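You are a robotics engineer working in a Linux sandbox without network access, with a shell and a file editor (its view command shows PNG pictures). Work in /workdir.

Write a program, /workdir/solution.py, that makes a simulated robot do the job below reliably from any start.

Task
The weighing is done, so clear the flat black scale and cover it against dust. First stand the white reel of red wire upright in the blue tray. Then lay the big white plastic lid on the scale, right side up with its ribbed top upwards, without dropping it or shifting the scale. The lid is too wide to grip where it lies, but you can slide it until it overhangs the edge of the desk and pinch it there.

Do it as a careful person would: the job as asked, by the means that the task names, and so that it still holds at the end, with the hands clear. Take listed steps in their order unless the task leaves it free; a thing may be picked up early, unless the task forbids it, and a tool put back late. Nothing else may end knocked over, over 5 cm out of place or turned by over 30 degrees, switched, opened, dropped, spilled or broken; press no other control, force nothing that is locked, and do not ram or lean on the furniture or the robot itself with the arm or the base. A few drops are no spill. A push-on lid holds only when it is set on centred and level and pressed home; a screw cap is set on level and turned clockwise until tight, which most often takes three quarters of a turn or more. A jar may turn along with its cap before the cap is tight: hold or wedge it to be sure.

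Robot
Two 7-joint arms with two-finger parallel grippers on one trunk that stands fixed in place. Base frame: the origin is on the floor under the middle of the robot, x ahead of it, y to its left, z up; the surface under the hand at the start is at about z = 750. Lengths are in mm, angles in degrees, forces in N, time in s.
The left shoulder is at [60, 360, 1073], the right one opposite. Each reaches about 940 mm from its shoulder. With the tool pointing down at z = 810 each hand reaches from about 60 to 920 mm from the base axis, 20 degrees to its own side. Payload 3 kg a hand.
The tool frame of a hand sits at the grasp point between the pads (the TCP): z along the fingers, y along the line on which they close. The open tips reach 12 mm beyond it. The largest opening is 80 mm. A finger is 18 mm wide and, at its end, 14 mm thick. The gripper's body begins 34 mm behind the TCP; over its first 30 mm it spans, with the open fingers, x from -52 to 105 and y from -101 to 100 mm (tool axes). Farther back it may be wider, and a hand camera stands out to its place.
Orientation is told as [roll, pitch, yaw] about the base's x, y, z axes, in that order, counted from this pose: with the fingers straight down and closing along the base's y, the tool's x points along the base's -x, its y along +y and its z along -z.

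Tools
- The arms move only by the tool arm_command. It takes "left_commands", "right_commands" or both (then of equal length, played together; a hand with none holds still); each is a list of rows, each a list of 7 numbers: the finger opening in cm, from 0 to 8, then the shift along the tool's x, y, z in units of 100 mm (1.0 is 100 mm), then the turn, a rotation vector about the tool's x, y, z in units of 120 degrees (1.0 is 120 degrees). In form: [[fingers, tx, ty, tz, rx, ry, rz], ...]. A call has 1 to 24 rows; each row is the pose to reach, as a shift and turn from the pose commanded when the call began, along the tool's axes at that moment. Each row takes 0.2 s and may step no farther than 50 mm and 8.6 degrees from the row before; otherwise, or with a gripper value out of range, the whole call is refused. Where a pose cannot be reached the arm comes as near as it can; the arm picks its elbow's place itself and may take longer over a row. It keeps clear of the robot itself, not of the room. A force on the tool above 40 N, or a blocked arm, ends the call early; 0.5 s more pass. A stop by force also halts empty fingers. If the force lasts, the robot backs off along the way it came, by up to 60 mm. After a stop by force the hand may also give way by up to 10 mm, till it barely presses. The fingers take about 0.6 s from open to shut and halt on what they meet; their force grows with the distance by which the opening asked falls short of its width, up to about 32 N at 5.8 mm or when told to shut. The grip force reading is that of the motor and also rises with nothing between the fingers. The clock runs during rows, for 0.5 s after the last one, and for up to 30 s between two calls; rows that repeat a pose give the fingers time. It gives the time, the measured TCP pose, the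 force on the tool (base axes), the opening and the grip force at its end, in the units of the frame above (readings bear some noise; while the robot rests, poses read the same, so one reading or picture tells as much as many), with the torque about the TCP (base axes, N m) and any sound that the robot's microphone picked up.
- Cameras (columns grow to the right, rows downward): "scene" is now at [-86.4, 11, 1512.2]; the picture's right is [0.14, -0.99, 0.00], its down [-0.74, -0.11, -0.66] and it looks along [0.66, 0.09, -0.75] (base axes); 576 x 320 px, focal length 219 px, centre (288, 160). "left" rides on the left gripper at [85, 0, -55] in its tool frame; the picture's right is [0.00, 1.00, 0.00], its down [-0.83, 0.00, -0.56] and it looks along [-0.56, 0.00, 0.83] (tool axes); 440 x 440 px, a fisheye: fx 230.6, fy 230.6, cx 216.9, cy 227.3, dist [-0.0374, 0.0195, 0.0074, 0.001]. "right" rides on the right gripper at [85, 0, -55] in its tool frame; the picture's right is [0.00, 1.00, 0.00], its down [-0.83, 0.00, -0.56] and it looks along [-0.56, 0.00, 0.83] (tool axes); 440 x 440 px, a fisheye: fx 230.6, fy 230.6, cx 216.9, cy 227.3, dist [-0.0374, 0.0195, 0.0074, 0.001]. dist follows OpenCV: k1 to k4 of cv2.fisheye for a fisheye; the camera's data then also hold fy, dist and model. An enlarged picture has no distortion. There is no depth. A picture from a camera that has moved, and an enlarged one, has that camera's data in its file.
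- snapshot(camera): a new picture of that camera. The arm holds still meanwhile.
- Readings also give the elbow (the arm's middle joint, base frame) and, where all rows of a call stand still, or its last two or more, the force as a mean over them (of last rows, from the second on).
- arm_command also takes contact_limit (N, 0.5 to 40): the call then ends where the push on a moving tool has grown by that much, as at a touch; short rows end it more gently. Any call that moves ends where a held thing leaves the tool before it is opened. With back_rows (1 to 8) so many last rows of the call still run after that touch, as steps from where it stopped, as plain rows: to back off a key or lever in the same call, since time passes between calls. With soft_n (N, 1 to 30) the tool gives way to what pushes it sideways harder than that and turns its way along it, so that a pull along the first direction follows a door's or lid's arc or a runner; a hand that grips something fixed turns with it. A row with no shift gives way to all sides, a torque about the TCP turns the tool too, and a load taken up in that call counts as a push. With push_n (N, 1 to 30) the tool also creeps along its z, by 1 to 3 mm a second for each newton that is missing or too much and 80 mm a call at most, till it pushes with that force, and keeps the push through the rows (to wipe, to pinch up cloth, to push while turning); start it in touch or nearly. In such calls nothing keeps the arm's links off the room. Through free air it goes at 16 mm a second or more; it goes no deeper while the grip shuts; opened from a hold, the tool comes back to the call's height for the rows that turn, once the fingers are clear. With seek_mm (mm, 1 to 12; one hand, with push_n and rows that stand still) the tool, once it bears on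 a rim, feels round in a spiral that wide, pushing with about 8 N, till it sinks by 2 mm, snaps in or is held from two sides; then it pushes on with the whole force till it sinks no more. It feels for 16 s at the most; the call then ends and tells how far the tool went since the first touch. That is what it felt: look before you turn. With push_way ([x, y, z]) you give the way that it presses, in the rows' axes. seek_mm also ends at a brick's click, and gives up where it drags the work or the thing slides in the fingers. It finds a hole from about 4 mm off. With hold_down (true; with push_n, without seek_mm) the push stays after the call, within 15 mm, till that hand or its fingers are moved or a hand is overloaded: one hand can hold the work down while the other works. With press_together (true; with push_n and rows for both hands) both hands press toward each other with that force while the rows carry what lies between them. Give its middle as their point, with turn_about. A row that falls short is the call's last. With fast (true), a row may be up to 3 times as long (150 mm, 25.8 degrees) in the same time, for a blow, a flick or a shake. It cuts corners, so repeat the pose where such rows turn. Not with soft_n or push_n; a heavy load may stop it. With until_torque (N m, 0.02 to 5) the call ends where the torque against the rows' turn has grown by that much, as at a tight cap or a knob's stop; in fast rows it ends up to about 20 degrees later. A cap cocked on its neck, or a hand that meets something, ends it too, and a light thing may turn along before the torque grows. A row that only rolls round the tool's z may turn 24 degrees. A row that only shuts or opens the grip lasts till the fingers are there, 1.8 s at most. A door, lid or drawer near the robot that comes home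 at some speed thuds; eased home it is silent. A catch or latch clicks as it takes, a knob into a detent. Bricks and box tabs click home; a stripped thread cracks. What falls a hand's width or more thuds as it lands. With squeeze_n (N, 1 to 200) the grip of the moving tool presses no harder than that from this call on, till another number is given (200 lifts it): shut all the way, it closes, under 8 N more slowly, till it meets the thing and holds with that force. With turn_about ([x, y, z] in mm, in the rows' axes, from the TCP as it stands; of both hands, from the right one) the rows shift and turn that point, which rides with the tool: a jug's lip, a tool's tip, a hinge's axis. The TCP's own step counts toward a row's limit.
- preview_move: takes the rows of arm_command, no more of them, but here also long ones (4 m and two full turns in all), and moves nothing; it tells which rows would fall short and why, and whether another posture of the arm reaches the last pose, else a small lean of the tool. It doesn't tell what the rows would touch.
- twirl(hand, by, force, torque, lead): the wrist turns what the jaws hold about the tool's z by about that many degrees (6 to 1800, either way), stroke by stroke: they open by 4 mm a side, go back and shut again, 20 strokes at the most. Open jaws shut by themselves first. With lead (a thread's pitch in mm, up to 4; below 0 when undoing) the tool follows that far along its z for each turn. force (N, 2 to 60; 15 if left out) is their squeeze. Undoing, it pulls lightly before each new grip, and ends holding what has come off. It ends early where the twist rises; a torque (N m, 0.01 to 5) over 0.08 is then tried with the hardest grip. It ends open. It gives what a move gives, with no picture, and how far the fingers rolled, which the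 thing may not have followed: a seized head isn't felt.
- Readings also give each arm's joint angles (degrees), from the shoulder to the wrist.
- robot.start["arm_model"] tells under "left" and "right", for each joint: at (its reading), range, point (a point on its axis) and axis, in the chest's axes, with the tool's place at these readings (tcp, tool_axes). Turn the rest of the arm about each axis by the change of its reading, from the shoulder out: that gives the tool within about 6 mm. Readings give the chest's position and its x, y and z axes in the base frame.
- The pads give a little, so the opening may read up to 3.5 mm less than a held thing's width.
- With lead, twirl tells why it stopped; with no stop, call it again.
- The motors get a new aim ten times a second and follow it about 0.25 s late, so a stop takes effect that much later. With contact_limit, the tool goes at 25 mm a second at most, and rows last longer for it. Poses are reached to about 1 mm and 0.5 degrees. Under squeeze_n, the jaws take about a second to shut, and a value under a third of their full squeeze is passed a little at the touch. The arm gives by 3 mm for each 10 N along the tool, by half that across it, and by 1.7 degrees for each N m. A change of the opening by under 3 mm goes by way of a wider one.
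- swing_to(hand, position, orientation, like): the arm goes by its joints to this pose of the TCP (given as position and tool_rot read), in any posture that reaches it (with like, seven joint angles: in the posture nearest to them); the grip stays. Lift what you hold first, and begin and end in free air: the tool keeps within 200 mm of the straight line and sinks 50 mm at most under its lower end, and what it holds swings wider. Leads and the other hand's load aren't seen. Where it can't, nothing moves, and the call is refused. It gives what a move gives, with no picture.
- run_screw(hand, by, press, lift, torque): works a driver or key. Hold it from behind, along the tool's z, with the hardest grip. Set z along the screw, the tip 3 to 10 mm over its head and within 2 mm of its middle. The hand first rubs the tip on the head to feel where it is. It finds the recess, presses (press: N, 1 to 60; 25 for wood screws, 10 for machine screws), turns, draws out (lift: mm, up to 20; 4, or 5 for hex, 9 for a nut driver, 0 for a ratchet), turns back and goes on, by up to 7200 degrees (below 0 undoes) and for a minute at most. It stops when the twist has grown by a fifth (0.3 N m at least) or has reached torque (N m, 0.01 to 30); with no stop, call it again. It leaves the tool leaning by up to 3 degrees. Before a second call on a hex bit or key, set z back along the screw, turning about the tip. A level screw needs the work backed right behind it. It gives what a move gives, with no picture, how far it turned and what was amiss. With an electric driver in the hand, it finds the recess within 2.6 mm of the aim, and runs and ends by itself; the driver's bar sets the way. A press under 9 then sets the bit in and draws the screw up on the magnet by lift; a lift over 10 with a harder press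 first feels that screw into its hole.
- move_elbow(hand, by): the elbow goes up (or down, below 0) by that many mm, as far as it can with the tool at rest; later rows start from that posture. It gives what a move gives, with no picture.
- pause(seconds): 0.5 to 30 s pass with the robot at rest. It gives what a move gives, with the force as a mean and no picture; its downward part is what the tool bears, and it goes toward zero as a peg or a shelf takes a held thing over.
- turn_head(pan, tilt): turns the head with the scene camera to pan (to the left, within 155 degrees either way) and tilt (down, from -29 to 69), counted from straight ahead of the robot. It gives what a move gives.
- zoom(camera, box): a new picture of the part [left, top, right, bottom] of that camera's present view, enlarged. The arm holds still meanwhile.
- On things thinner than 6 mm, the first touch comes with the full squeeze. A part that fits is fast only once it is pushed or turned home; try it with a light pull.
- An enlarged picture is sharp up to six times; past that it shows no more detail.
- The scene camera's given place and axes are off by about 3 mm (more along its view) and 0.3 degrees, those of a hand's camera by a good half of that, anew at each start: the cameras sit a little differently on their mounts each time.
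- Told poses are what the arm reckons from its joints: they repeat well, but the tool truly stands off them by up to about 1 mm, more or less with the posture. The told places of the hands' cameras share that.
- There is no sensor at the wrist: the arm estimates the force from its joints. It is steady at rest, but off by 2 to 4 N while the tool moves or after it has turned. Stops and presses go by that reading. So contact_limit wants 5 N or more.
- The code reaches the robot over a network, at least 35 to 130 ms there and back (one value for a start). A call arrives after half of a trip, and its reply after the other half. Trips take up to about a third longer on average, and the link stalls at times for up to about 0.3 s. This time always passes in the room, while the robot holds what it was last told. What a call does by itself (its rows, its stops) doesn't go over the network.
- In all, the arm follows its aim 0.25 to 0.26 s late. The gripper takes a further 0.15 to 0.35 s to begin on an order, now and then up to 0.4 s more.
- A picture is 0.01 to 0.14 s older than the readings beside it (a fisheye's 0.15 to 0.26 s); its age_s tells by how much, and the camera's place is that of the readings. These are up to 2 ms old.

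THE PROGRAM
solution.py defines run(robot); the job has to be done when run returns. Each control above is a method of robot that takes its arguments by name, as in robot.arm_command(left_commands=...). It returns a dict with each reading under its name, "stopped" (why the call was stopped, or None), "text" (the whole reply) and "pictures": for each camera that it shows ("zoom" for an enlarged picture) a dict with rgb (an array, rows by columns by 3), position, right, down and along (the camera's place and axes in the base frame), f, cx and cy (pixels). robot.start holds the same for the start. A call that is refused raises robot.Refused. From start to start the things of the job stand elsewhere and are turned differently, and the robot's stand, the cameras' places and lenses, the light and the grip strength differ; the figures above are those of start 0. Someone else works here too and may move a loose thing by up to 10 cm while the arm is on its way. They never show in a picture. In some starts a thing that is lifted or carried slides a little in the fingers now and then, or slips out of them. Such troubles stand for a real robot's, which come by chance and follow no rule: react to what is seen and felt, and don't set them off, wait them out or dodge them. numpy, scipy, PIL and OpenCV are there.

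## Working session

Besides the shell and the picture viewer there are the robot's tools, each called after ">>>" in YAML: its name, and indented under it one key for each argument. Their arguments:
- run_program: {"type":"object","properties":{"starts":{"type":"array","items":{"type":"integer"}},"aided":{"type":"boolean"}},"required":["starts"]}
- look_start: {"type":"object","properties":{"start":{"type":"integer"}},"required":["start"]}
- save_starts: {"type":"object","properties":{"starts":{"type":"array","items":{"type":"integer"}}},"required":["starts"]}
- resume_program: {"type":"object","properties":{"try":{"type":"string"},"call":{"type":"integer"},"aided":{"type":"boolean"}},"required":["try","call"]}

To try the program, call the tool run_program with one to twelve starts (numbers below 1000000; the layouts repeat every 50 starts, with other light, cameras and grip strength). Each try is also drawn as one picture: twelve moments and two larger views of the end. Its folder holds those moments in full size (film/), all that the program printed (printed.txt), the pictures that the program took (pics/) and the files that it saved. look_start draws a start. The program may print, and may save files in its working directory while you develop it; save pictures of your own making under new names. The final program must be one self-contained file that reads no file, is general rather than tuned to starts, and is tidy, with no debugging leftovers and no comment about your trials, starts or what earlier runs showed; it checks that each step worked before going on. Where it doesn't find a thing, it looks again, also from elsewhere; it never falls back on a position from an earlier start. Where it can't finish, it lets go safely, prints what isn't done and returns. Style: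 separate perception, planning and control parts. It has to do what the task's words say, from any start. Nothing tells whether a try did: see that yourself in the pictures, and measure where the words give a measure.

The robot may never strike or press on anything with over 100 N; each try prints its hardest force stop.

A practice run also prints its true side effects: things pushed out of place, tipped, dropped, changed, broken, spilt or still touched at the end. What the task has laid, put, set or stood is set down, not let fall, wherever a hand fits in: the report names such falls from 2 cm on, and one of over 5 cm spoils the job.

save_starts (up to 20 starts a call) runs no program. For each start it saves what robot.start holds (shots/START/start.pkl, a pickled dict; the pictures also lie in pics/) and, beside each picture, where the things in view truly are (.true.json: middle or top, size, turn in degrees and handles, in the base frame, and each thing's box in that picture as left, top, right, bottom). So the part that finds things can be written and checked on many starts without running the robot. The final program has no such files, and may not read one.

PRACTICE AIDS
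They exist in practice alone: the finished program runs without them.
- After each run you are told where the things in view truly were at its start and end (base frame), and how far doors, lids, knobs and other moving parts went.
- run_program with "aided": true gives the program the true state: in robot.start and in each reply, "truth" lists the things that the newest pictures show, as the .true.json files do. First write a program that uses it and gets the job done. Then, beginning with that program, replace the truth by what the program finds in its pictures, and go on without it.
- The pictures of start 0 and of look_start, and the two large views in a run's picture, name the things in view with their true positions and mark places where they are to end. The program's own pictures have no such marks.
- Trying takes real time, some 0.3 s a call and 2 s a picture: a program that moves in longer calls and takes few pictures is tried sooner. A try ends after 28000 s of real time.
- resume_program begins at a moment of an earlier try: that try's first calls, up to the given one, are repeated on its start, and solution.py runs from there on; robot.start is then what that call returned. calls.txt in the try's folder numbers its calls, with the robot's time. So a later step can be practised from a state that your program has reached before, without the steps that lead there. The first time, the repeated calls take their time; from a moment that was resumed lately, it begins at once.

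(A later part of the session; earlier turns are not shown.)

```bash
cd /workdir; ls; ls runs | tail; cat runs/021_start19/log.txt | head -120
```

```text
dev
pics
runs
shots
solution.py
src
start0
013_start19
013_start9
014_start19
015_start19
016_start19
017_start19
018_start19
019_start19
020_start19
021_start19
1 t2 move<survey<run l [520.4, 220.1, 1079.8] w80.0 g0 F[0.7, 1.4, 0.5] q[9, -11, 7, 130, 1, 61, 15] | r [520.1, -200.2, 1080.4] w80.0 g0 F[-1.2, 1.7, 1.1] q[13, -10, 5, 129, 1, 61, 18]  
2 snapshot right look<survey<run
     scale ([510.9, 266.7, 753.9], 89.8, 'tilt 0.0 seen 0.65 sup 0.81 spr 1.17') ('TRUE', [510.0, 270.0, 759.0], -180.0, 0, [750.0, 768.0])
     lid ([554.9, -204.9, 749.8], 88.8, 'tilt 0.1 seen 1.00 sup 1.00 spr 0.36') ('TRUE', [552.0, -202.0, 762.0], -91.0, 0, [750.0, 773.0])
     tray ([788.6, -2.6, 752.6], 91.8, 'tilt 0.0 seen 0.73 sup 0.93 spr 1.01') 
3 snapshot left look<survey<run
4 t8 move<stand_reel_in_tray<run l [449.7, 540.7, 1100.0] w80.0 g0 F[0.9, 0.9, -0.4] q[-6, -22, -16, 137, -7, 65, -19]  
5 t12 reach<find_reel<stand_reel_in_tray r [467.0, 206.4, 910.5] w80.0 g0 F[0.2, 1.6, 1.4] q[27, 33, 22, 110, -62, 6, -130]  
6 snapshot right look<find_reel<stand_reel_in_tray
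     reel ([508.2, 252.8, 767.8], 89.8, 'tilt 0.0 seen 1.00 sup 1.00 spr 0.14') ('TRUE', [510.0, 252.0, 791.0], -90.0, 0, [768.0, 814.0])
7 t13 grip<pick_reel<stand_reel_in_tray r [467.2, 206.2, 910.6] w80.0 g0 F[-0.2, 1.6, 2.4] q[27, 33, 22, 110, -62, 6, -130]  
8 t14 move<pick_reel<stand_reel_in_tray r [489.7, 226.9, 848.7] w80.0 g0 F[-0.3, 1.8, 1.3] q[33, 44, 16, 100, -67, 4, -126]  
9 snapshot right look<pick_reel<stand_reel_in_tray
     reel ([508.4, 252.5, 767.8], 89.8, 'tilt 0.0 seen 1.00 sup 1.00 spr 0.12') ('TRUE', [510.0, 252.0, 791.0], -90.0, 0, [768.0, 814.0])
10 t17 feel<pick_reel<stand_reel_in_tray r [508.1, 252.5, 803.9] w80.0 g0 F[-1.1, -0.9, 2.2] q[34, 54, 16, 90, -66, 5, -128]  
11 snapshot right look<pick_reel<stand_reel_in_tray
     reel ([508.3, 252.8, 767.3], 89.8, 'tilt 0.0 seen 0.51 sup 1.00 spr 0.19') ('TRUE', [510.0, 252.0, 791.0], -90.0, 0, [768.0, 814.0])
12 t20 grip<pick_reel<stand_reel_in_tray r [508.6, 252.2, 803.0] w47.9 g26 F[-1.9, -1.0, 0.0] q[34, 54, 16, 89, -66, 5, -128]  
13 t21 grip<check_hold<pick_reel r [508.6, 252.2, 803.0] w47.9 g26 F[-1.7, -0.8, 0.5] q[34, 54, 16, 89, -66, 5, -128]  
14 t23 grip<set_reel_down<let_go r [508.7, 252.4, 804.0] w79.9 g0 F[-1.6, 0.6, 1.4] q[34, 54, 16, 90, -66, 5, -128]  
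15 t25 move<set_reel_down<let_go r [471.2, 201.2, 894.1] w79.9 g0 F[-1.6, -1.3, -0.4] q[29, 35, 19, 110, -66, 5, -127]  
16 t25 move<rise<let_go r [471.2, 200.9, 899.5] w79.9 g0 F[-0.7, -1.3, -1.2] q[28, 34, 21, 110, -65, 5, -128]  
17 t26 move<stand_reel_in_tray<run l [449.9, 540.1, 1100.1] w80.0 g0 F[0.2, 1.4, -0.2] q[-6, -22, -16, 137, -7, 65, -19]  
18 t27 move<reach<find_reel r [464.7, 192.5, 910.4] w79.9 g0 F[-1.9, -0.9, -2.5] q[27, 31, 21, 113, -64, 5, -128]  
19 snapshot right look<find_reel<stand_reel_in_tray
     reel ([506.9, 244.7, 767.6], 89.8, 'tilt 0.0 seen 1.00 sup 1.00 spr 0.14') ('TRUE', [509.0, 244.0, 791.0], -112.0, 0, [768.0, 814.0])
20 t28 grip<pick_reel<stand_reel_in_tray r [464.7, 192.5, 910.3] w79.9 g0 F[-2.6, -0.6, -2.1] q[26, 31, 21, 113, -64, 5, -128]  
21 t30 move<pick_reel<stand_reel_in_tray r [488.4, 218.3, 848.4] w79.9 g0 F[-0.2, -2.3, 0.6] q[32, 43, 16, 101, -69, 4, -124]  
22 snapshot right look<pick_reel<stand_reel_in_tray
     reel ([507.6, 244.0, 767.4], 89.8, 'tilt 0.0 seen 1.00 sup 1.00 spr 0.12') ('TRUE', [509.0, 244.0, 791.0], -112.0, 0, [768.0, 814.0])
23 t33 feel<pick_reel<stand_reel_in_tray r [507.7, 243.5, 803.0] w79.9 g0 F[-2.2, 1.3, 0.9] q[34, 53, 15, 91, -68, 5, -126]  
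24 snapshot right look<pick_reel<stand_reel_in_tray
     reel ([508.1, 243.9, 768.1], 89.8, 'tilt 0.0 seen 0.50 sup 1.00 spr 0.20') ('TRUE', [509.0, 244.0, 791.0], -112.0, 0, [768.0, 814.0])
25 t35 grip<pick_reel<stand_reel_in_tray r [507.8, 243.9, 802.6] w48.0 g25 F[-0.5, 1.6, -0.8] q[34, 53, 15, 91, -68, 5, -126]  
26 t36 grip<check_hold<pick_reel r [507.9, 244.0, 802.7] w48.0 g26 F[-0.3, 1.6, -0.8] q[34, 53, 15, 91, -68, 5, -126]  
27 t38 grip<set_reel_down<let_go r [507.9, 244.0, 803.5] w80.0 g0 F[-1.3, -0.2, -2.0] q[34, 53, 15, 91, -68, 5, -126]  
28 t40 move<set_reel_down<let_go r [470.4, 193.3, 893.3] w80.0 g0 F[0.1, 1.3, -0.4] q[29, 34, 18, 111, -68, 4, -124]  
29 t40 move<rise<let_go r [470.5, 193.2, 899.7] w80.0 g0 F[-1.1, 0.2, -1.9] q[28, 33, 20, 111, -66, 4, -126]  
30 t42 move<stand_reel_in_tray<run l [450.0, 540.1, 1100.1] w80.0 g0 F[0.3, 1.1, -0.8] q[-6, -22, -16, 137, -7, 65, -19]  
31 t42 move<reach<find_reel r [462.9, 183.8, 909.8] w80.0 g0 F[1.1, 0.6, -0.4] q[27, 30, 20, 114, -66, 4, -126]  
32 snapshot right look<find_reel<stand_reel_in_tray
     reel ([503.7, 235.0, 767.7], 89.8, 'tilt 0.0 seen 1.00 sup 1.00 spr 0.14') ('TRUE', [506.0, 234.0, 791.0], -130.0, 0, [768.0, 814.0])
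33 t44 grip<pick_reel<stand_reel_in_tray r [463.1, 183.7, 909.7] w80.0 g0 F[2.0, 1.1, 0.3] q[27, 30, 20, 114, -66, 4, -126]  
34 t45 move<pick_reel<stand_reel_in_tray r [484.9, 209.2, 848.5] w80.0 g0 F[-0.9, 0.3, 1.1] q[33, 42, 14, 103, -72, 2, -120]  
35 snapshot right look<pick_reel<stand_reel_in_tray
     reel ([504.7, 234.1, 767.8], 89.8, 'tilt 0.0 seen 1.00 sup 1.00 spr 0.12') ('TRUE', [506.0, 234.0, 791.0], -130.0, 0, [768.0, 814.0])
36 t48 feel<pick_reel<stand_reel_in_tray r [505.3, 233.5, 803.9] w80.0 g0 F[-0.3, -1.0, -1.1] q[34, 51, 14, 93, -71, 3, -123]  
37 snapshot right look<pick_reel<stand_reel_in_tray
     reel ([504.1, 234.2, 768.1], 89.8, 'tilt 0.0 seen 0.49 sup 1.00 spr 0.19') ('TRUE', [506.0, 234.0, 791.0], -130.0, 0, [768.0, 814.0])
38 t50 grip<pick_reel<stand_reel_in_tray r [504.9, 233.9, 803.4] w48.4 g26 F[-0.8, -0.2, -1.7] q[34, 51, 14, 93, -71, 3, -122]  
39 t51 grip<check_hold<pick_reel r [504.9, 233.9, 803.5] w48.4 g26 F[-0.9, -0.4, -1.7] q[34, 51, 14, 93, -71, 3, -122]  
40 t53 grip<set_reel_down<let_go r [505.0, 233.9, 803.3] w80.0 g0 F[-1.3, -0.4, -1.9] q[34, 52, 14, 93, -71, 3, -122]  
41 t55 move<set_reel_down<let_go r [467.5, 182.9, 893.8] w80.0 g0 F[-0.2, 0.2, -0.4] q[30, 32, 16, 113, -68, 2, -124]  
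42 t56 move<rise<let_go r [467.1, 183.2, 900.3] w80.0 g0 F[-0.3, 0.9, -2.5] q[29, 31, 18, 113, -67, 3, -125]  
43 t57 move<stand_reel_in_tray<run l [450.0, 540.1, 1100.1] w80.0 g0 F[0.6, 1.6, 0.7] q[-6, -22, -16, 137, -7, 65, -19]  
44 t58 move<reach<find_reel r [460.3, 173.8, 909.7] w80.0 g0 F[0.6, 1.0, -0.6] q[27, 29, 19, 116, -66, 2, -125]  
45 snapshot right look<find_reel<stand_reel_in_tray
     reel ([492.8, 229.9, 767.7], 89.8, 'tilt 0.0 seen 1.00 sup 1.00 spr 0.14') ('TRUE', [495.0, 229.0, 791.0], -110.0, 0, [768.0, 814.0])
46 t59 grip<pick_reel<stand_reel_in_tray r [460.4, 173.8, 909.6] w80.0 g0 F[0.3, 1.0, -0.9] q[27, 29, 19, 116, -66, 2, -125]  
47 t60 move<pick_reel<stand_reel_in_tray r [474.0, 203.5, 848.3] w80.0 g0 F[-0.3, 0.6, 0.1] q[35, 40, 12, 105, -73, 1, -118]  
48 snapshot right look<pick_reel<stand_reel_in_tray
     reel ([493.4, 229.2, 767.7], 89.8, 'tilt 0.0 seen 1.00 sup 0.96 spr 0.13') ('TRUE', [495.0, 229.0, 791.0], -110.0, 0, [768.0, 814.0])
49 t63 feel<pick_reel<stand_reel_in_tray r [493.9, 229.1, 803.0] w80.0 g0 F[0.0, -0.8, -1.5] q[36, 50, 12, 95, -72, 2, -120]  
50 snapshot right look<pick_reel<stand_reel_in_tray
     reel ([493.6, 229.5, 767.0], 89.8, 'tilt 0.0 seen 0.51 sup 1.00 spr 0.19') ('TRUE', [495.0, 229.0, 791.0], -110.0, 0, [768.0, 814.0])
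51 t65 grip<pick_reel<stand_reel_in_tray r [493.9, 228.8, 803.5] w64.2 g26 F[1.4, 0.5, 0.2] q[36, 50, 11, 95, -72, 2, -120]  
52 t66 move<move_reel<carry_reel r [493.2, 228.7, 832.1] w64.2 g26 F[0.2, -0.5, -4.5] q[33, 46, 15, 98, -69, 4, -124]  
53 snapshot right look<move_reel<carry_reel
     reel ([492.1, 229.3, 795.8], 89.8, 'tilt 0.0 seen 0.43 sup 1.00 spr 0.24') ('TRUE', [494.0, 229.0, 820.0], -110.0, 0, [797.0, 843.0])
54 t69 move<move_reel<carry_reel r [641.3, 113.1, 831.9] w64.2 g26 F[-0.1, -0.6, -2.6] q[19, 49, 16, 94, -63, 5, -130]  
55 snapshot right look<move_reel<carry_reel
     reel ([640.7, 114.1, 795.7], 75.3, 'tilt 0.0 seen 0.43 sup 1.00 spr 0.23') ('TRUE', [642.0, 113.0, 819.0], -125.0, 0, [796.0, 842.0])
56 t71 move<move_reel<carry_reel r [789.2, -4.5, 831.9] w64.2 g26 F[-2.3, -0.7, -3.1] q[6, 59, 22, 79, -53, 13, -144]  
57 snapshot right look<move_reel<carry_reel
     reel ([788.8, -3.0, 794.8], 62.2, 'tilt 0.0 seen 0.42 sup 1.00 spr 0.26') ('TRUE', [790.0, -5.0, 819.0], -138.0, 0, [796.0, 842.0])
     tray ([789.1, 2.3, 751.6], 90.0, 'tilt 0.0 seen 0.46 sup 1.00 spr 0.24') ('TRUE', [790.0, 0.0, 761.0], -90.0, 0, [750.0, 772.0])
58 t78 feel<set_reel_down<stand_reel_in_tray r [789.8, -3.8, 788.3] w64.2 g26 F[2.1, 0.2, -0.2] q[8, 64, 19, 75, -55, 11, -142] stopped in row 24 (right hand): the force on the tool changed by as much as was asked; the commanded pose now lies on the row's line, as far along as the tool got 
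59 t79 grip<set_reel_down<stand_reel_in_tray r [789.8, -3.9, 788.2] w80.0 g0 F[2.5, 0.2, -0.8] q[8, 64, 19, 75, -55, 11, -142]  
60 t81 move<set_reel_down<stand_reel_in_tray r [733.1, -31.7, 878.3] w80.0 g0 F[1.0, -0.4, 0.8] q[3, 43, 20, 98, -56, 8, -137]  
61 t82 move<reach<find_reel r [721.7, -36.0, 892.9] w80.0 g0 F[2.4, -0.3, 1.6] q[2, 40, 21, 102, -56, 8, -137]  
62 snapshot right look<find_reel<check_reel
     reel ([788.6, -1.6, 752.8], 62.0, 'tilt 0.2 seen 1.00 sup 1.00 spr 0.15') ('TRUE', [790.0, -4.0, 775.0], -138.0, 0, [752.0, 798.0])
63 snapshot right look<check_reel<stand_reel_in_tray
     tray ([788.2, 1.7, 752.2], 90.0, 'tilt 0.0 seen 1.00 sup 1.00 spr 0.18') ('TRUE', [790.0, 0.0, 761.0], -90.0, 0, [750.0, 772.0])
64 t83 move<point_right_hand_down<cover_scale l [450.0, 540.0, 1100.2] w80.0 g0 F[0.6, 0.5, -0.6] q[-6, -22, -16, 137, -7, 65, -19]  
65 t85 move<point_right_hand_down<cover_scale r [650.0, -35.6, 949.6] w80.0 g0 F[1.4, 0.2, 2.8] q[0, 25, 24, 117, -56, 7, -132]  
66 t89 reach<point_right_hand_down<cover_scale r [649.5, -35.6, 950.4] w80.0 g0 F[2.8, -0.2, 1.3] q[32, 28, -3, 96, 2, 55, 27]  
67 t91 move<views_over<find_lid r [575.8, -206.1, 1078.8] w80.0 g0 F[1.4, -0.6, -0.5] q[24, -2, -8, 119, 0, 62, 16]  
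68 snapshot right look<views_over<find_lid
     lid ([555.6, -203.5, 749.9], 88.7, 'tilt 0.2 seen 1.00 sup 1.00 spr 0.36') ('TRUE', [552.0, -202.0, 762.0], -91.0, 0, [750.0, 773.0])
69 t94 move<views_over<measure_scale l [531.2, 266.4, 1079.6] w80.0 g0 F[-0.1, 2.4, -0.5] q[6, -11, 4, 130, 1, 61, 10]  
70 snapshot left look<views_over<measure_scale
     scale ([507.3, 268.5, 748.3], 90.0, 'tilt 0.0 seen 1.00 sup 0.86 spr 0.42') ('TRUE', [510.0, 270.0, 759.0], -180.0, 0, [750.0, 768.0])
     edge ([349.2, 268.5, 750.0], -0.08)
71 t99 move<stroke<slide_lid_out l [626.7, -68.5, 900.0] w0.0 g20 F[0.0, 0.2, 0.0] q[27, 39, 12, 86, -10, 54, 42] | r [625.1, -338.8, 898.6] w0.0 g20 F[1.7, 0.3, 1.2] q[14, 17, -12, 123, 6, 39, -2]  
72 t100 move<stroke<slide_lid_out l [626.7, -68.3, 812.2] w0.0 g20 F[0.1, 1.7, -0.2] q[28, 48, 11, 86, -11, 46, 43] | r [625.3, -338.4, 810.3] w0.0 g20 F[1.9, -0.1, 0.5] q[14, 28, -11, 123, 12, 29, -5]  
73 t104 feel<stroke<slide_lid_out l [627.3, -68.9, 782.1] w0.0 g20 F[0.0, 0.1, 0.1] q[28, 51, 10, 84, -11, 44, 43] stopped in row 18 (left hand): the force on the tool changed by as much as was asked; the commanded pose now lies on the row's line, as far along as the tool got 
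74 t108 feel<stroke<slide_lid_out r [625.4, -338.1, 782.5] w0.0 g21 F[1.3, 0.8, -1.8] q[13, 32, -10, 122, 13, 26, -6] stopped in row 16 (right hand): the force on the tool changed by as much as was asked; the commanded pose now lies on the row's line, as far along as the tool got 
75 snapshot left look<lid_lies_as_thought<stroke
76 snapshot right look<lid_lies_as_thought<stroke
     touchfit [-0.  -0.6  0.8] seen 0.16 sup 0.75 spr 29.99
77 t110 move<stroke<slide_lid_out l [627.4, -69.1, 782.0] w0.0 g20 F[-0.9, 0.7, 5.8] q[28, 51, 10, 84, -11, 44, 43] | r [625.4, -337.9, 782.4] w0.0 g21 F[1.1, 0.1, 3.1] q[14, 32, -10, 122, 12, 26, -5]  
78 t115 stroke<slide_lid_out<cover_scale l [541.9, 65.5, 781.9] w0.0 g20 F[0.1, -2.4, 6.3] q[20, 32, 9, 122, -12, 26, 40] | r [543.9, -203.5, 782.3] w0.0 g20 F[1.0, -3.7, 4.1] q[28, 26, -9, 134, 11, 20, 9]  
79 t117 stroke<slide_lid_out<cover_scale l [527.0, 89.4, 781.9] w0.0 g20 F[1.7, -1.6, 6.7] q[19, 29, 9, 127, -12, 23, 39] | r [529.5, -179.7, 782.2] w0.0 g20 F[1.8, -0.8, 4.3] q[31, 25, -8, 135, 11, 19, 12]  
80 t119 move<rise<stroke l [526.2, 90.5, 900.3] w0.0 g21 F[0.4, -0.3, 0.0] q[16, 13, 14, 129, -5, 37, 34] | r [528.5, -180.2, 900.1] w0.0 g20 F[-0.3, 0.5, -1.3] q[34, 8, -13, 136, 3, 35, 18]  
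81 t121 move<stroke<slide_lid_out l [527.5, 268.9, 1079.2] w80.0 g0 F[0.5, -0.5, 0.3] q[5, -12, 5, 131, 1, 61, 10]  
82 t123 move<views_over<find_lid r [477.6, -46.6, 1080.4] w80.0 g0 F[1.7, 0.4, -1.7] q[41, -4, -4, 122, 0, 62, 37]  
83 snapshot right look<views_over<find_lid
     lid ([458.9, -48.8, 749.1], 89.8, 'tilt 0.3 seen 1.00 sup 1.00 spr 0.37') ('TRUE', [456.0, -46.0, 762.0], -90.0, 0, [750.0, 773.0])
84 t126 move<pinch_lid<cover_scale l [450.4, 540.4, 1099.9] w80.0 g0 F[0.4, -0.5, 0.4] q[-8, -22, -15, 136, -6, 65, -19]  
85 t128 move<pinch_lid<cover_scale r [449.7, -100.1, 949.8] w80.0 g0 F[0.1, 1.0, -2.4] q[39, -2, -5, 141, 0, 41, 34]  
86 t132 reach<pinch_lid<cover_scale r [339.8, 39.5, 900.1] w80.0 g0 F[0.4, -1.1, -0.5] q[72, 14, 2, 143, -98, 71, -112]  
87 t136 move<views_over<find_lid l [478.8, -48.6, 1079.4] w80.0 g0 F[0.3, 0.7, 1.1] q[17, 6, 27, 109, -3, 64, 46]  
88 snapshot left look<views_over<find_lid
     lid ([455.3, -48.3, 749.1], 89.7, 'tilt 0.2 seen 1.00 sup 0.94 spr 0.38') ('TRUE', [456.0, -46.0, 762.0], -90.0, 0, [750.0, 773.0])
89 t138 move<pinch_lid<cover_scale r [307.1, -67.8, 841.3] w80.0 g0 F[0.1, 1.7, 0.3] q[63, 4, -1, 160, -116, 47, -105]  
90 t139 move<views_over<find_lid l [475.6, -48.1, 1079.8] w80.0 g0 F[0.2, -0.4, 0.5] q[17, 6, 27, 110, -3, 64, 46]  
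91 snapshot left look<views_over<find_lid
     lid ([455.3, -48.3, 748.5], 89.7, 'tilt 0.4 seen 1.00 sup 0.98 spr 0.37') ('TRUE', [456.0, -46.0, 762.0], -90.0, 0, [750.0, 773.0])
92 t140 move<pinch_lid<cover_scale r [306.8, -67.3, 842.3] w80.0 g0 F[1.1, 1.7, 1.5] q[63, 4, -1, 160, -115, 47, -105]  
```

```bash
cd /workdir; cat src/a_head.py src/b_perception.py
```

```text
"""Stand the wire reel in the blue tray, then cover the scale with the big lid.

Lengths are in mm and angles in degrees, in the robot's base frame.
"""
from dataclasses import dataclass
from typing import Callable

import cv2
import numpy as np
from scipy.spatial.transform import Rotation

DESK_Z = 750.0
UP = np.array([0.0, 0.0, 1.0])


# =============================================================================
# Geometry
# =============================================================================

def about_z(degrees):
    return Rotation.from_euler("z", degrees, degrees=True).as_matrix()


def heading(degrees):
    """The level unit vector at this angle from the base's x."""
    return about_z(degrees)[:, 0]


def bearing(vector):
    return float(np.degrees(np.arctan2(vector[1], vector[0])))


def wrap(angle, period):
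    return (angle + period / 2) % period - period / 2


def level_distance(a, b):
    return float(np.linalg.norm(np.subtract(a[:2], b[:2])))


@dataclass(frozen=True)
class Pose:
    """A hand's TCP, or the middle of a thing's foot with x along its length."""
    position: np.ndarray
    rotation: np.ndarray

    @staticmethod
    def level(x, y, z, yaw=0.0):
        return Pose(np.array([x, y, z], float), about_z(yaw))

    @property
    def yaw(self):
        return bearing(self.rotation[:, 0])

    @property
    def tilt(self):
        return float(np.degrees(np.arccos(np.clip(self.rotation[2, 2], -1, 1))))

    def to_base(self, points):
        return np.asarray(points, float) @ self.rotation.T + self.position

    def to_local(self, points):
        return (np.asarray(points, float) - self.position) @ self.rotation

    def shifted(self, by):
        return Pose(self.position + by, self.rotation)

    def at_height(self, z):
        return self.shifted(UP * (z - self.position[2]))

    def turned(self, rotation, pivot):
        return Pose(pivot + rotation @ (self.position - pivot), rotation @ self.rotation)

    def carried(self, start, end):
        """Where this pose goes when it rides on a frame that moves from start to end."""
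        return Pose(end.to_base(start.to_local(self.position)),
                    end.rotation @ start.rotation.T @ self.rotation)

    def turn_to(self, other):
        """The rotation vector from this pose to the other, in this pose's axes."""
        return Rotation.from_matrix(self.rotation.T @ other.rotation).as_rotvec(degrees=True)

    def towards(self, other, share):
        turn = Rotation.from_rotvec(self.turn_to(other) * share, degrees=True).as_matrix()
        return Pose(self.position + (other.position - self.position) * share,
                    self.rotation @ turn)


# =============================================================================
# Perception
# =============================================================================

WOOD_COLOUR = np.array([0.62, 0.43, 0.30], np.float32)  # where the lid's white is 1
HAND_CAMERA_PLACE = np.array([85.0, 0.0, -55.0])        # in the tool frame
HAND_CAMERA_AXES = np.array([[0.0, 1.0, 0.0], [-0.83, 0.0, -0.56], [-0.56, 0.0, 0.83]])


def whiteness(rgb):
    return 2 * rgb.min(axis=-1) - rgb.max(axis=-1)


def blueness(rgb):
    return np.minimum(rgb[..., 2] - rgb[..., 0], 0.25)


def greyness(rgb):
    """High on the glossy black scale, in its highlight too; low on wood, in shadow too."""
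    return 3 * (rgb[..., 2] - rgb[..., 0]) / (rgb[..., 2] + rgb[..., 0] + 0.6)


def greenness(rgb):
    return 2 * rgb[..., 1] - rgb[..., 0] - rgb[..., 2]


def brownness(rgb):
    return (rgb[..., 0] - rgb[..., 1]) / (rgb[..., 0] + 0.1) * 2


# How readily a fit shifts a thing along x, y and z, and turns it about them.
LEVEL = (30, 30, 1, 0, 0, 30)
UPRIGHT = (30, 30, 10, 0, 0, 0)
LOOSE = (30, 30, 10, 10, 10, 30)
LEAST_FALL = 0.06  # the least step of a picture measure that counts as an edge


@dataclass(frozen=True)
class Shape:
    """A thing whose plan is a rectangle with round corners."""
    name: str
    length: float
    width: float
    corner: float
    wall: tuple           # (inset, height) of the lower and the upper edge, as they show
    feature: Callable     # a picture measure that is higher on the thing than around it
    slack: tuple
    least_support: float  # the share of its outline that must show as an edge

    @property
    def height(self):
        return self.wall[-1][1]

    def rim(self, pose, height=0.0):
        """Points round the thing at this height above its foot."""
        return pose.to_base(self.outline()[0] + height * UP)

    def outline(self, spacing=4.0):
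        """Points round the plan and their outward normals, in the thing's own frame."""
        core = np.array([self.length, self.width, 0.0]) / 2 - [self.corner, self.corner, 0.0]
        corners = core * [[1, 1, 0], [-1, 1, 0], [-1, -1, 0], [1, -1, 0]]
        arc_count = max(2, int(np.pi / 2 * self.corner / spacing))
        points, normals = [], []
        for i, centre in enumerate(corners):
            for k in range(arc_count):
                normals.append(heading(90 * (i + (k + 0.5) / arc_count)))
                points.append(centre + self.corner * normals[-1])
            side = corners[(i + 1) % 4] - centre
            count = int(np.linalg.norm(side) / spacing)
            for k in range(count):
                normals.append(heading(90 * (i + 1)))
                points.append(centre + side * (k + 0.5) / count + self.corner * normals[-1])
        return np.array(points), np.array(normals)

    def silhouette(self, pose, eye):
        """The points of the wall that bound the thing as seen from eye, and their normals."""
        points, normals = self.outline(min(4.0, self.width / 30))
        rings = np.array([points - inset * normals + z * UP for inset, z in self.wall])
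        sight = rings - pose.to_local(eye)
        outward = (sight * normals).sum(axis=-1) / np.maximum(-sight[..., 2], 1.0)
        chosen = rings[outward.argmax(axis=0), np.arange(len(points))]
        return pose.to_base(chosen), normals @ pose.rotation.T

    def distance(self, pose, points):
        """How far points lie outside the plan; below 0 inside it."""
        core = np.array([self.length, self.width]) / 2 - self.corner
        over = np.abs(pose.to_local(points)[..., :2]) - core
        outside = np.linalg.norm(np.maximum(over, 0), axis=-1)
        return outside + np.minimum(over.max(axis=-1), 0) - self.corner

    def extent(self, pose, direction):
        """How far the plan reaches from its middle along a level direction."""
        along = np.abs(direction @ pose.rotation)[:2]
        return float(along @ (np.array([self.length, self.width]) / 2 - self.corner) + self.corner)


LID = Shape("lid", 360, 300, 50, ((0, 2), (0, 22)), whiteness, LOOSE, 0.8)
SCALE = Shape("scale", 220, 170, 20, ((1.8, 4), (1.8, 18)), greyness, LEVEL, 0.7)
TRAY = Shape("tray", 150, 110, 2, ((0, 0), (0, 22)), blueness, LEVEL, 0.8)
REEL = Shape("reel", 66, 66, 33, ((-0.3, 46),), whiteness, UPRIGHT, 0.7)


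class View:
    """One picture, with its colours referred to the desk's wood."""

    def __init__(self, picture, opening=None):
        self.picture = picture
        self.opening = opening  # of the fingers in front of a hand camera
        self.eye = np.array(picture["position"], float)
        self.axes = np.array([picture[name] for name in ("right", "down", "along")], float)
        self.rgb = self._balanced(np.asarray(picture["rgb"], np.float32))
        self._hidden = np.zeros(self.rgb.shape[:2], np.uint8)
        self._features = {}

    @staticmethod
    def _balanced(rgb):
        rgb = cv2.GaussianBlur(rgb, (0, 0), 0.7)
        red, green, blue = np.moveaxis(rgb, -1, 0)
        wood = (red > 1.2 * green) & (red < 2.2 * green) & (green > 1.1 * blue) & (red > 40)
        if wood.mean() < 0.02:
            return rgb / np.percentile(rgb, 95)
        return rgb * (WOOD_COLOUR / np.median(rgb[wood], axis=0))

    def _rays(self, points):
        return (points - self.eye) @ self.axes.T

    def pixels(self, points):
        picture = self.picture
        x, y, z = np.moveaxis(self._rays(points), -1, 0)
        if picture.get("model") == "fisheye":
            radius = np.hypot(x, y) + 1e-9
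            angle = np.arctan2(radius, z)
            bend = sum(k * angle ** (2 * i + 2) for i, k in enumerate(picture["dist"]))
            scale = angle * (1 + bend) / radius
        else:
            scale = 1 / np.maximum(z, 1e-3)
        return np.stack([picture["f"] * x * scale + picture["cx"],
                         picture.get("fy", picture["f"]) * y * scale + picture["cy"]], axis=-1)

    def without(self, shape, pose):
        """Leaves out the part of the picture that a known thing takes up."""
        rims = np.vstack([shape.rim(pose), shape.rim(pose, shape.height)])
        hull = cv2.convexHull(self.pixels(rims).astype(np.int32))
        cv2.fillConvexPoly(self._hidden, hull, 1)
        cv2.polylines(self._hidden, [hull], True, 1, thickness=8)
        return self

    def sees(self, points):
        """Which points fall in the picture and are not behind the camera's own hand."""
        u, v = np.moveaxis(self.pixels(points).astype(int), -1, 0)
        rows, columns = self.rgb.shape[:2]
        seen = (u > 2) & (u < columns - 2) & (v > 2) & (v < rows - 2)
        seen &= self._hidden[v * seen, u * seen] == 0
        if self.opening is None:
            return seen
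        rays = self._rays(points)
        seen &= rays[..., 2] > np.cos(np.radians(61)) * np.linalg.norm(rays, axis=-1)
        in_tool = rays @ HAND_CAMERA_AXES
        to_fingers = (10 - HAND_CAMERA_PLACE[0]) / np.minimum(in_tool[..., 0], -1e-6)
        across = np.abs(in_tool[..., 1] * to_fingers)
        ahead = HAND_CAMERA_PLACE[2] + in_tool[..., 2] * to_fingers
        gap = self.opening / 2
        finger = (ahead < 18) & (across > gap - 8) & (across < gap + 45) & (to_fingers < 1)
        return seen & ~finger & (ahead > -22)

    def sample(self, feature, points):
        """A picture measure at a two-dimensional array of points."""
        if feature not in self._features:
            self._features[feature] = feature(self.rgb).astype(np.float32)
        uv = (self.pixels(points) - 0.5).astype(np.float32)
        return cv2.remap(self._features[feature], uv[..., 0], uv[..., 1], cv2.INTER_LINEAR,
                         borderMode=cv2.BORDER_REPLICATE)

    def edges(self, feature, points, normals, reach):
        """Where the measure falls most steeply along each normal, within reach of its point.

        Gives the offsets, the falls, a pixel's size there and which points are in sight.
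        """
        tangents = np.cross(UP, normals)
        here = self.pixels(points)
        out, along = self.pixels(points + normals) - here, self.pixels(points + tangents) - here
        area = np.abs(out[:, 0] * along[:, 1] - out[:, 1] * along[:, 0])
        pixel = np.linalg.norm(along, axis=1) / np.maximum(area, 1e-3)
        span = np.maximum(reach, 2.5 * pixel)
        offsets = np.linspace(-1, 1, 41) * span[:, None]

        def line(shift):
            return points[:, None] + (offsets + shift[:, None])[..., None] * normals[:, None]

        inner, outer = line(-1.2 * pixel), line(1.2 * pixel)
        fall = self.sample(feature, inner) - self.sample(feature, outer)
        peak = offsets[np.arange(len(points)), fall.argmax(axis=1)]
        strongest = fall.max(axis=1)
        near = np.abs(offsets - peak[:, None]) <= np.maximum(2 * pixel, span / 15)[:, None]
        weights = np.maximum(fall - 0.6 * strongest[:, None], 0) * near + 1e-9
        seen = self.sees(inner[:, 0]) & self.sees(points) & self.sees(outer[:, -1])
        return (offsets * weights).sum(axis=1) / weights.sum(axis=1), strongest, pixel, seen


@dataclass(frozen=True)
class Sighting:
    pose: Pose
    seen: float     # the share of the outline that is in sight
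    support: float  # the share of that which lies on an edge of the picture
    spread: float   # how far, for each pixel of error, the pose could be off


def robust_solve(rows, targets, weights, scale):
    """Damped least squares that gives up on rows which miss by much more than scale."""
    solution = np.zeros(rows.shape[1])
    for loosening in (4, 2, 1, 1, 1):
        kept = weights / (1 + ((targets - rows @ solution) / (scale * loosening)) ** 2) ** 2
        normal = rows.T @ (rows * kept[:, None]) + np.eye(rows.shape[1])
        solution = np.linalg.solve(normal, rows.T @ (kept * targets))
    return solution, np.linalg.inv(normal)


def fit_outline(views, shape, pose, slack=None):
    """Moves a guessed pose until the shape's silhouette lies on the pictures' edges."""
    lever, slack = shape.length / 2, np.array(slack or shape.slack, float)
    for reach in (14, 14, 10, 7, 5, 3, 3):
        parts = []
        for view in views:
            points, normals = shape.silhouette(pose, view.eye)
            across = np.cross(points - view.eye, np.cross(pose.rotation[:, 2], normals))
            across /= (across * normals).sum(axis=1, keepdims=True)
            rows = np.hstack([across, np.cross(points - pose.position, across) / lever]) * slack
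            parts.append((rows, *view.edges(shape.feature, points, normals, reach)))
        rows, offset, fall, pixel, seen = (np.concatenate(part) for part in zip(*parts))
        usable = seen & (fall > LEAST_FALL)
        noise = np.maximum(pixel, 0.8)
        weights = usable * np.clip(fall / (3 * LEAST_FALL), 0, 1) / noise ** 2
        solution, variance = robust_solve(rows, offset, weights, np.maximum(noise, reach / 4))
        step = np.clip(solution * slack, -2 * reach, 2 * reach)
        turn = Rotation.from_rotvec(step[3:] / lever).as_matrix()
        pose = pose.turned(turn, pose.position).shifted(step[:3])
    on_edge = usable & (np.abs(offset - rows @ solution) < np.maximum(1.2 * pixel, 2.0))
    return Sighting(pose, float(seen.reshape(len(views), -1).any(axis=0).mean()),
                    float(on_edge.sum() / max(seen.sum(), 1)),
                    float((np.sqrt(np.diag(variance)) * slack)[[0, 1, 5]].max()))


def candidates(view, shape, foot_z, middle, radius, count=4):
    """Level poses near middle at which the shape's outline matches the picture best."""
    cell = 2.0 if shape.length < 100 else 4.0
    half = int((shape.length + shape.width) / 2.6 / cell) + 2
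    steps = np.arange(-half - int(radius / cell), half + int(radius / cell) + 1) * cell
    x, y = np.meshgrid(middle[0] + steps, middle[1] + steps, indexing="ij")
    plane = np.stack([x, y, np.full_like(x, foot_z + np.mean([z for _, z in shape.wall]))], -1)
    seen = cv2.erode(view.sees(plane).astype(np.float32), np.ones((5, 5)))
    slopes = np.array(np.gradient(cv2.GaussianBlur(view.sample(shape.feature, plane), (0, 0), 1.3)))
    slopes *= seen / (np.linalg.norm(slopes, axis=0) + 0.03)

    points, normals = shape.outline(cell)
    yaws = [0.0] if shape.length == 2 * shape.corner else np.arange(0, 180, 600 / shape.length)
    best, best_yaw = np.full(x.shape, -1.0), np.zeros(x.shape)
    for yaw in yaws:
        turn = about_z(yaw)
        i, j = (np.rint(points @ turn.T / cell).astype(int)[:, :2] + half).T
        score = np.zeros(x.shape, np.float32)
        for axis in (0, 1):
            template = np.zeros((2 * half + 1, 2 * half + 1), np.float32)
            np.add.at(template, (i, j), -(normals @ turn.T)[:, axis] / len(points))
            score += cv2.filter2D(slopes[axis], -1, template, borderType=cv2.BORDER_CONSTANT)
        best_yaw[score > best] = yaw
        best = np.maximum(best, score)

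    best[np.hypot(x - middle[0], y - middle[1]) > radius] = -1
    found = []
    for _ in range(count):
        at = np.unravel_index(best.argmax(), best.shape)
        found.append(Pose.level(x[at], y[at], foot_z, best_yaw[at]))
        best[np.hypot(x - x[at], y - y[at]) < shape.width / 8] = -1
    return found


def has_hub(view, reel):
    """Whether a white disc has the reel's dark hole in its middle."""
    circle = np.array([heading(angle) for angle in range(0, 360, 30)])
    rings = reel.to_base(np.array([2.5 * circle, 12 * circle]) + REEL.height * UP)
    hole, flange = np.median(view.sample(whiteness, rings), axis=1)
    return flange - hole > 0.12


def convincing(view, shape, sighting, least_seen):
    return (sighting.support >= shape.least_support and sighting.seen >= least_seen
            and sighting.spread < 3 and sighting.pose.tilt < 20
            and (shape is not REEL or has_hub(view, sighting.pose)))


def locate(view, shape, guess, radius, least_seen=0.6):
    """The pose of a thing within radius of a guessed pose, or None."""
    fit = fit_outline([view], shape, guess)
    if convincing(view, shape, fit, least_seen) and fit.support > 0.9:
        return fit.pose
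    poses = candidates(view, shape, guess.position[2], guess.position, radius)
    fits = [fit] + [fit_outline([view], shape, pose) for pose in poses]
    fits = [fit for fit in fits if convincing(view, shape, fit, least_seen)
            and abs(fit.pose.position[2] - guess.position[2]) < 30]
    return max(fits, key=lambda fit: fit.support ** 2 * fit.seen).pose if fits else None


def facing_display(view, scale):
    """The scale's pose with x towards the end that has the display and the tare button."""
    patch = np.array([[[x, y, SCALE.height] for y in range(-26, 27, 4)] for x in range(77, 97, 3)])
    other = scale.turned(about_z(180), scale.position)
    return max(scale, other, key=lambda pose: view.sample(greenness, pose.to_base(patch)).mean())


def locate_desk_edge(view, scale):
    """A pose on the desk's front edge before the scale, x pointing into the desk, or None."""
    ahead = np.arange(-420.0, -SCALE.extent(scale, heading(0)) - 10, 3.0)
    aside = np.arange(-380.0, 260.0, 4.0)
    x, y = np.meshgrid(scale.position[0] + ahead, scale.position[1] + aside, indexing="ij")
    plane = np.stack([x, y, np.full_like(x, DESK_Z)], axis=-1)
    brown, seen = view.sample(brownness, plane), view.sees(plane)
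    rise = np.clip(brown[4:] - brown[:-4], -0.25, 0.25) * (seen[4:] & seen[:-4])
    edge = Pose.level(x[rise.sum(axis=1).argmax() + 2, 0], scale.position[1], DESK_Z)
    for reach in (25, 14, 7, 4):
        points = edge.to_base(aside[:, None] * heading(90))
        normals = np.tile(-edge.rotation[:, 0], (len(points), 1))
        offset, fall, pixel, seen = view.edges(brownness, points, normals, reach)
        rows = np.stack([-np.ones_like(aside), np.radians(aside)], axis=1)
        usable = seen & (fall > LEAST_FALL)
        (shift, turn), _ = robust_solve(rows, offset, 10.0 * usable, max(reach / 4, 1.5))
        edge = Pose.level(*edge.to_base([shift, 0, 0]), edge.yaw + turn)
    on_edge = usable & (np.abs(offset - rows @ [shift, turn]) < np.maximum(pixel, 2.0))
    return edge if on_edge.sum() > max(40, 0.6 * seen.sum()) else None
```

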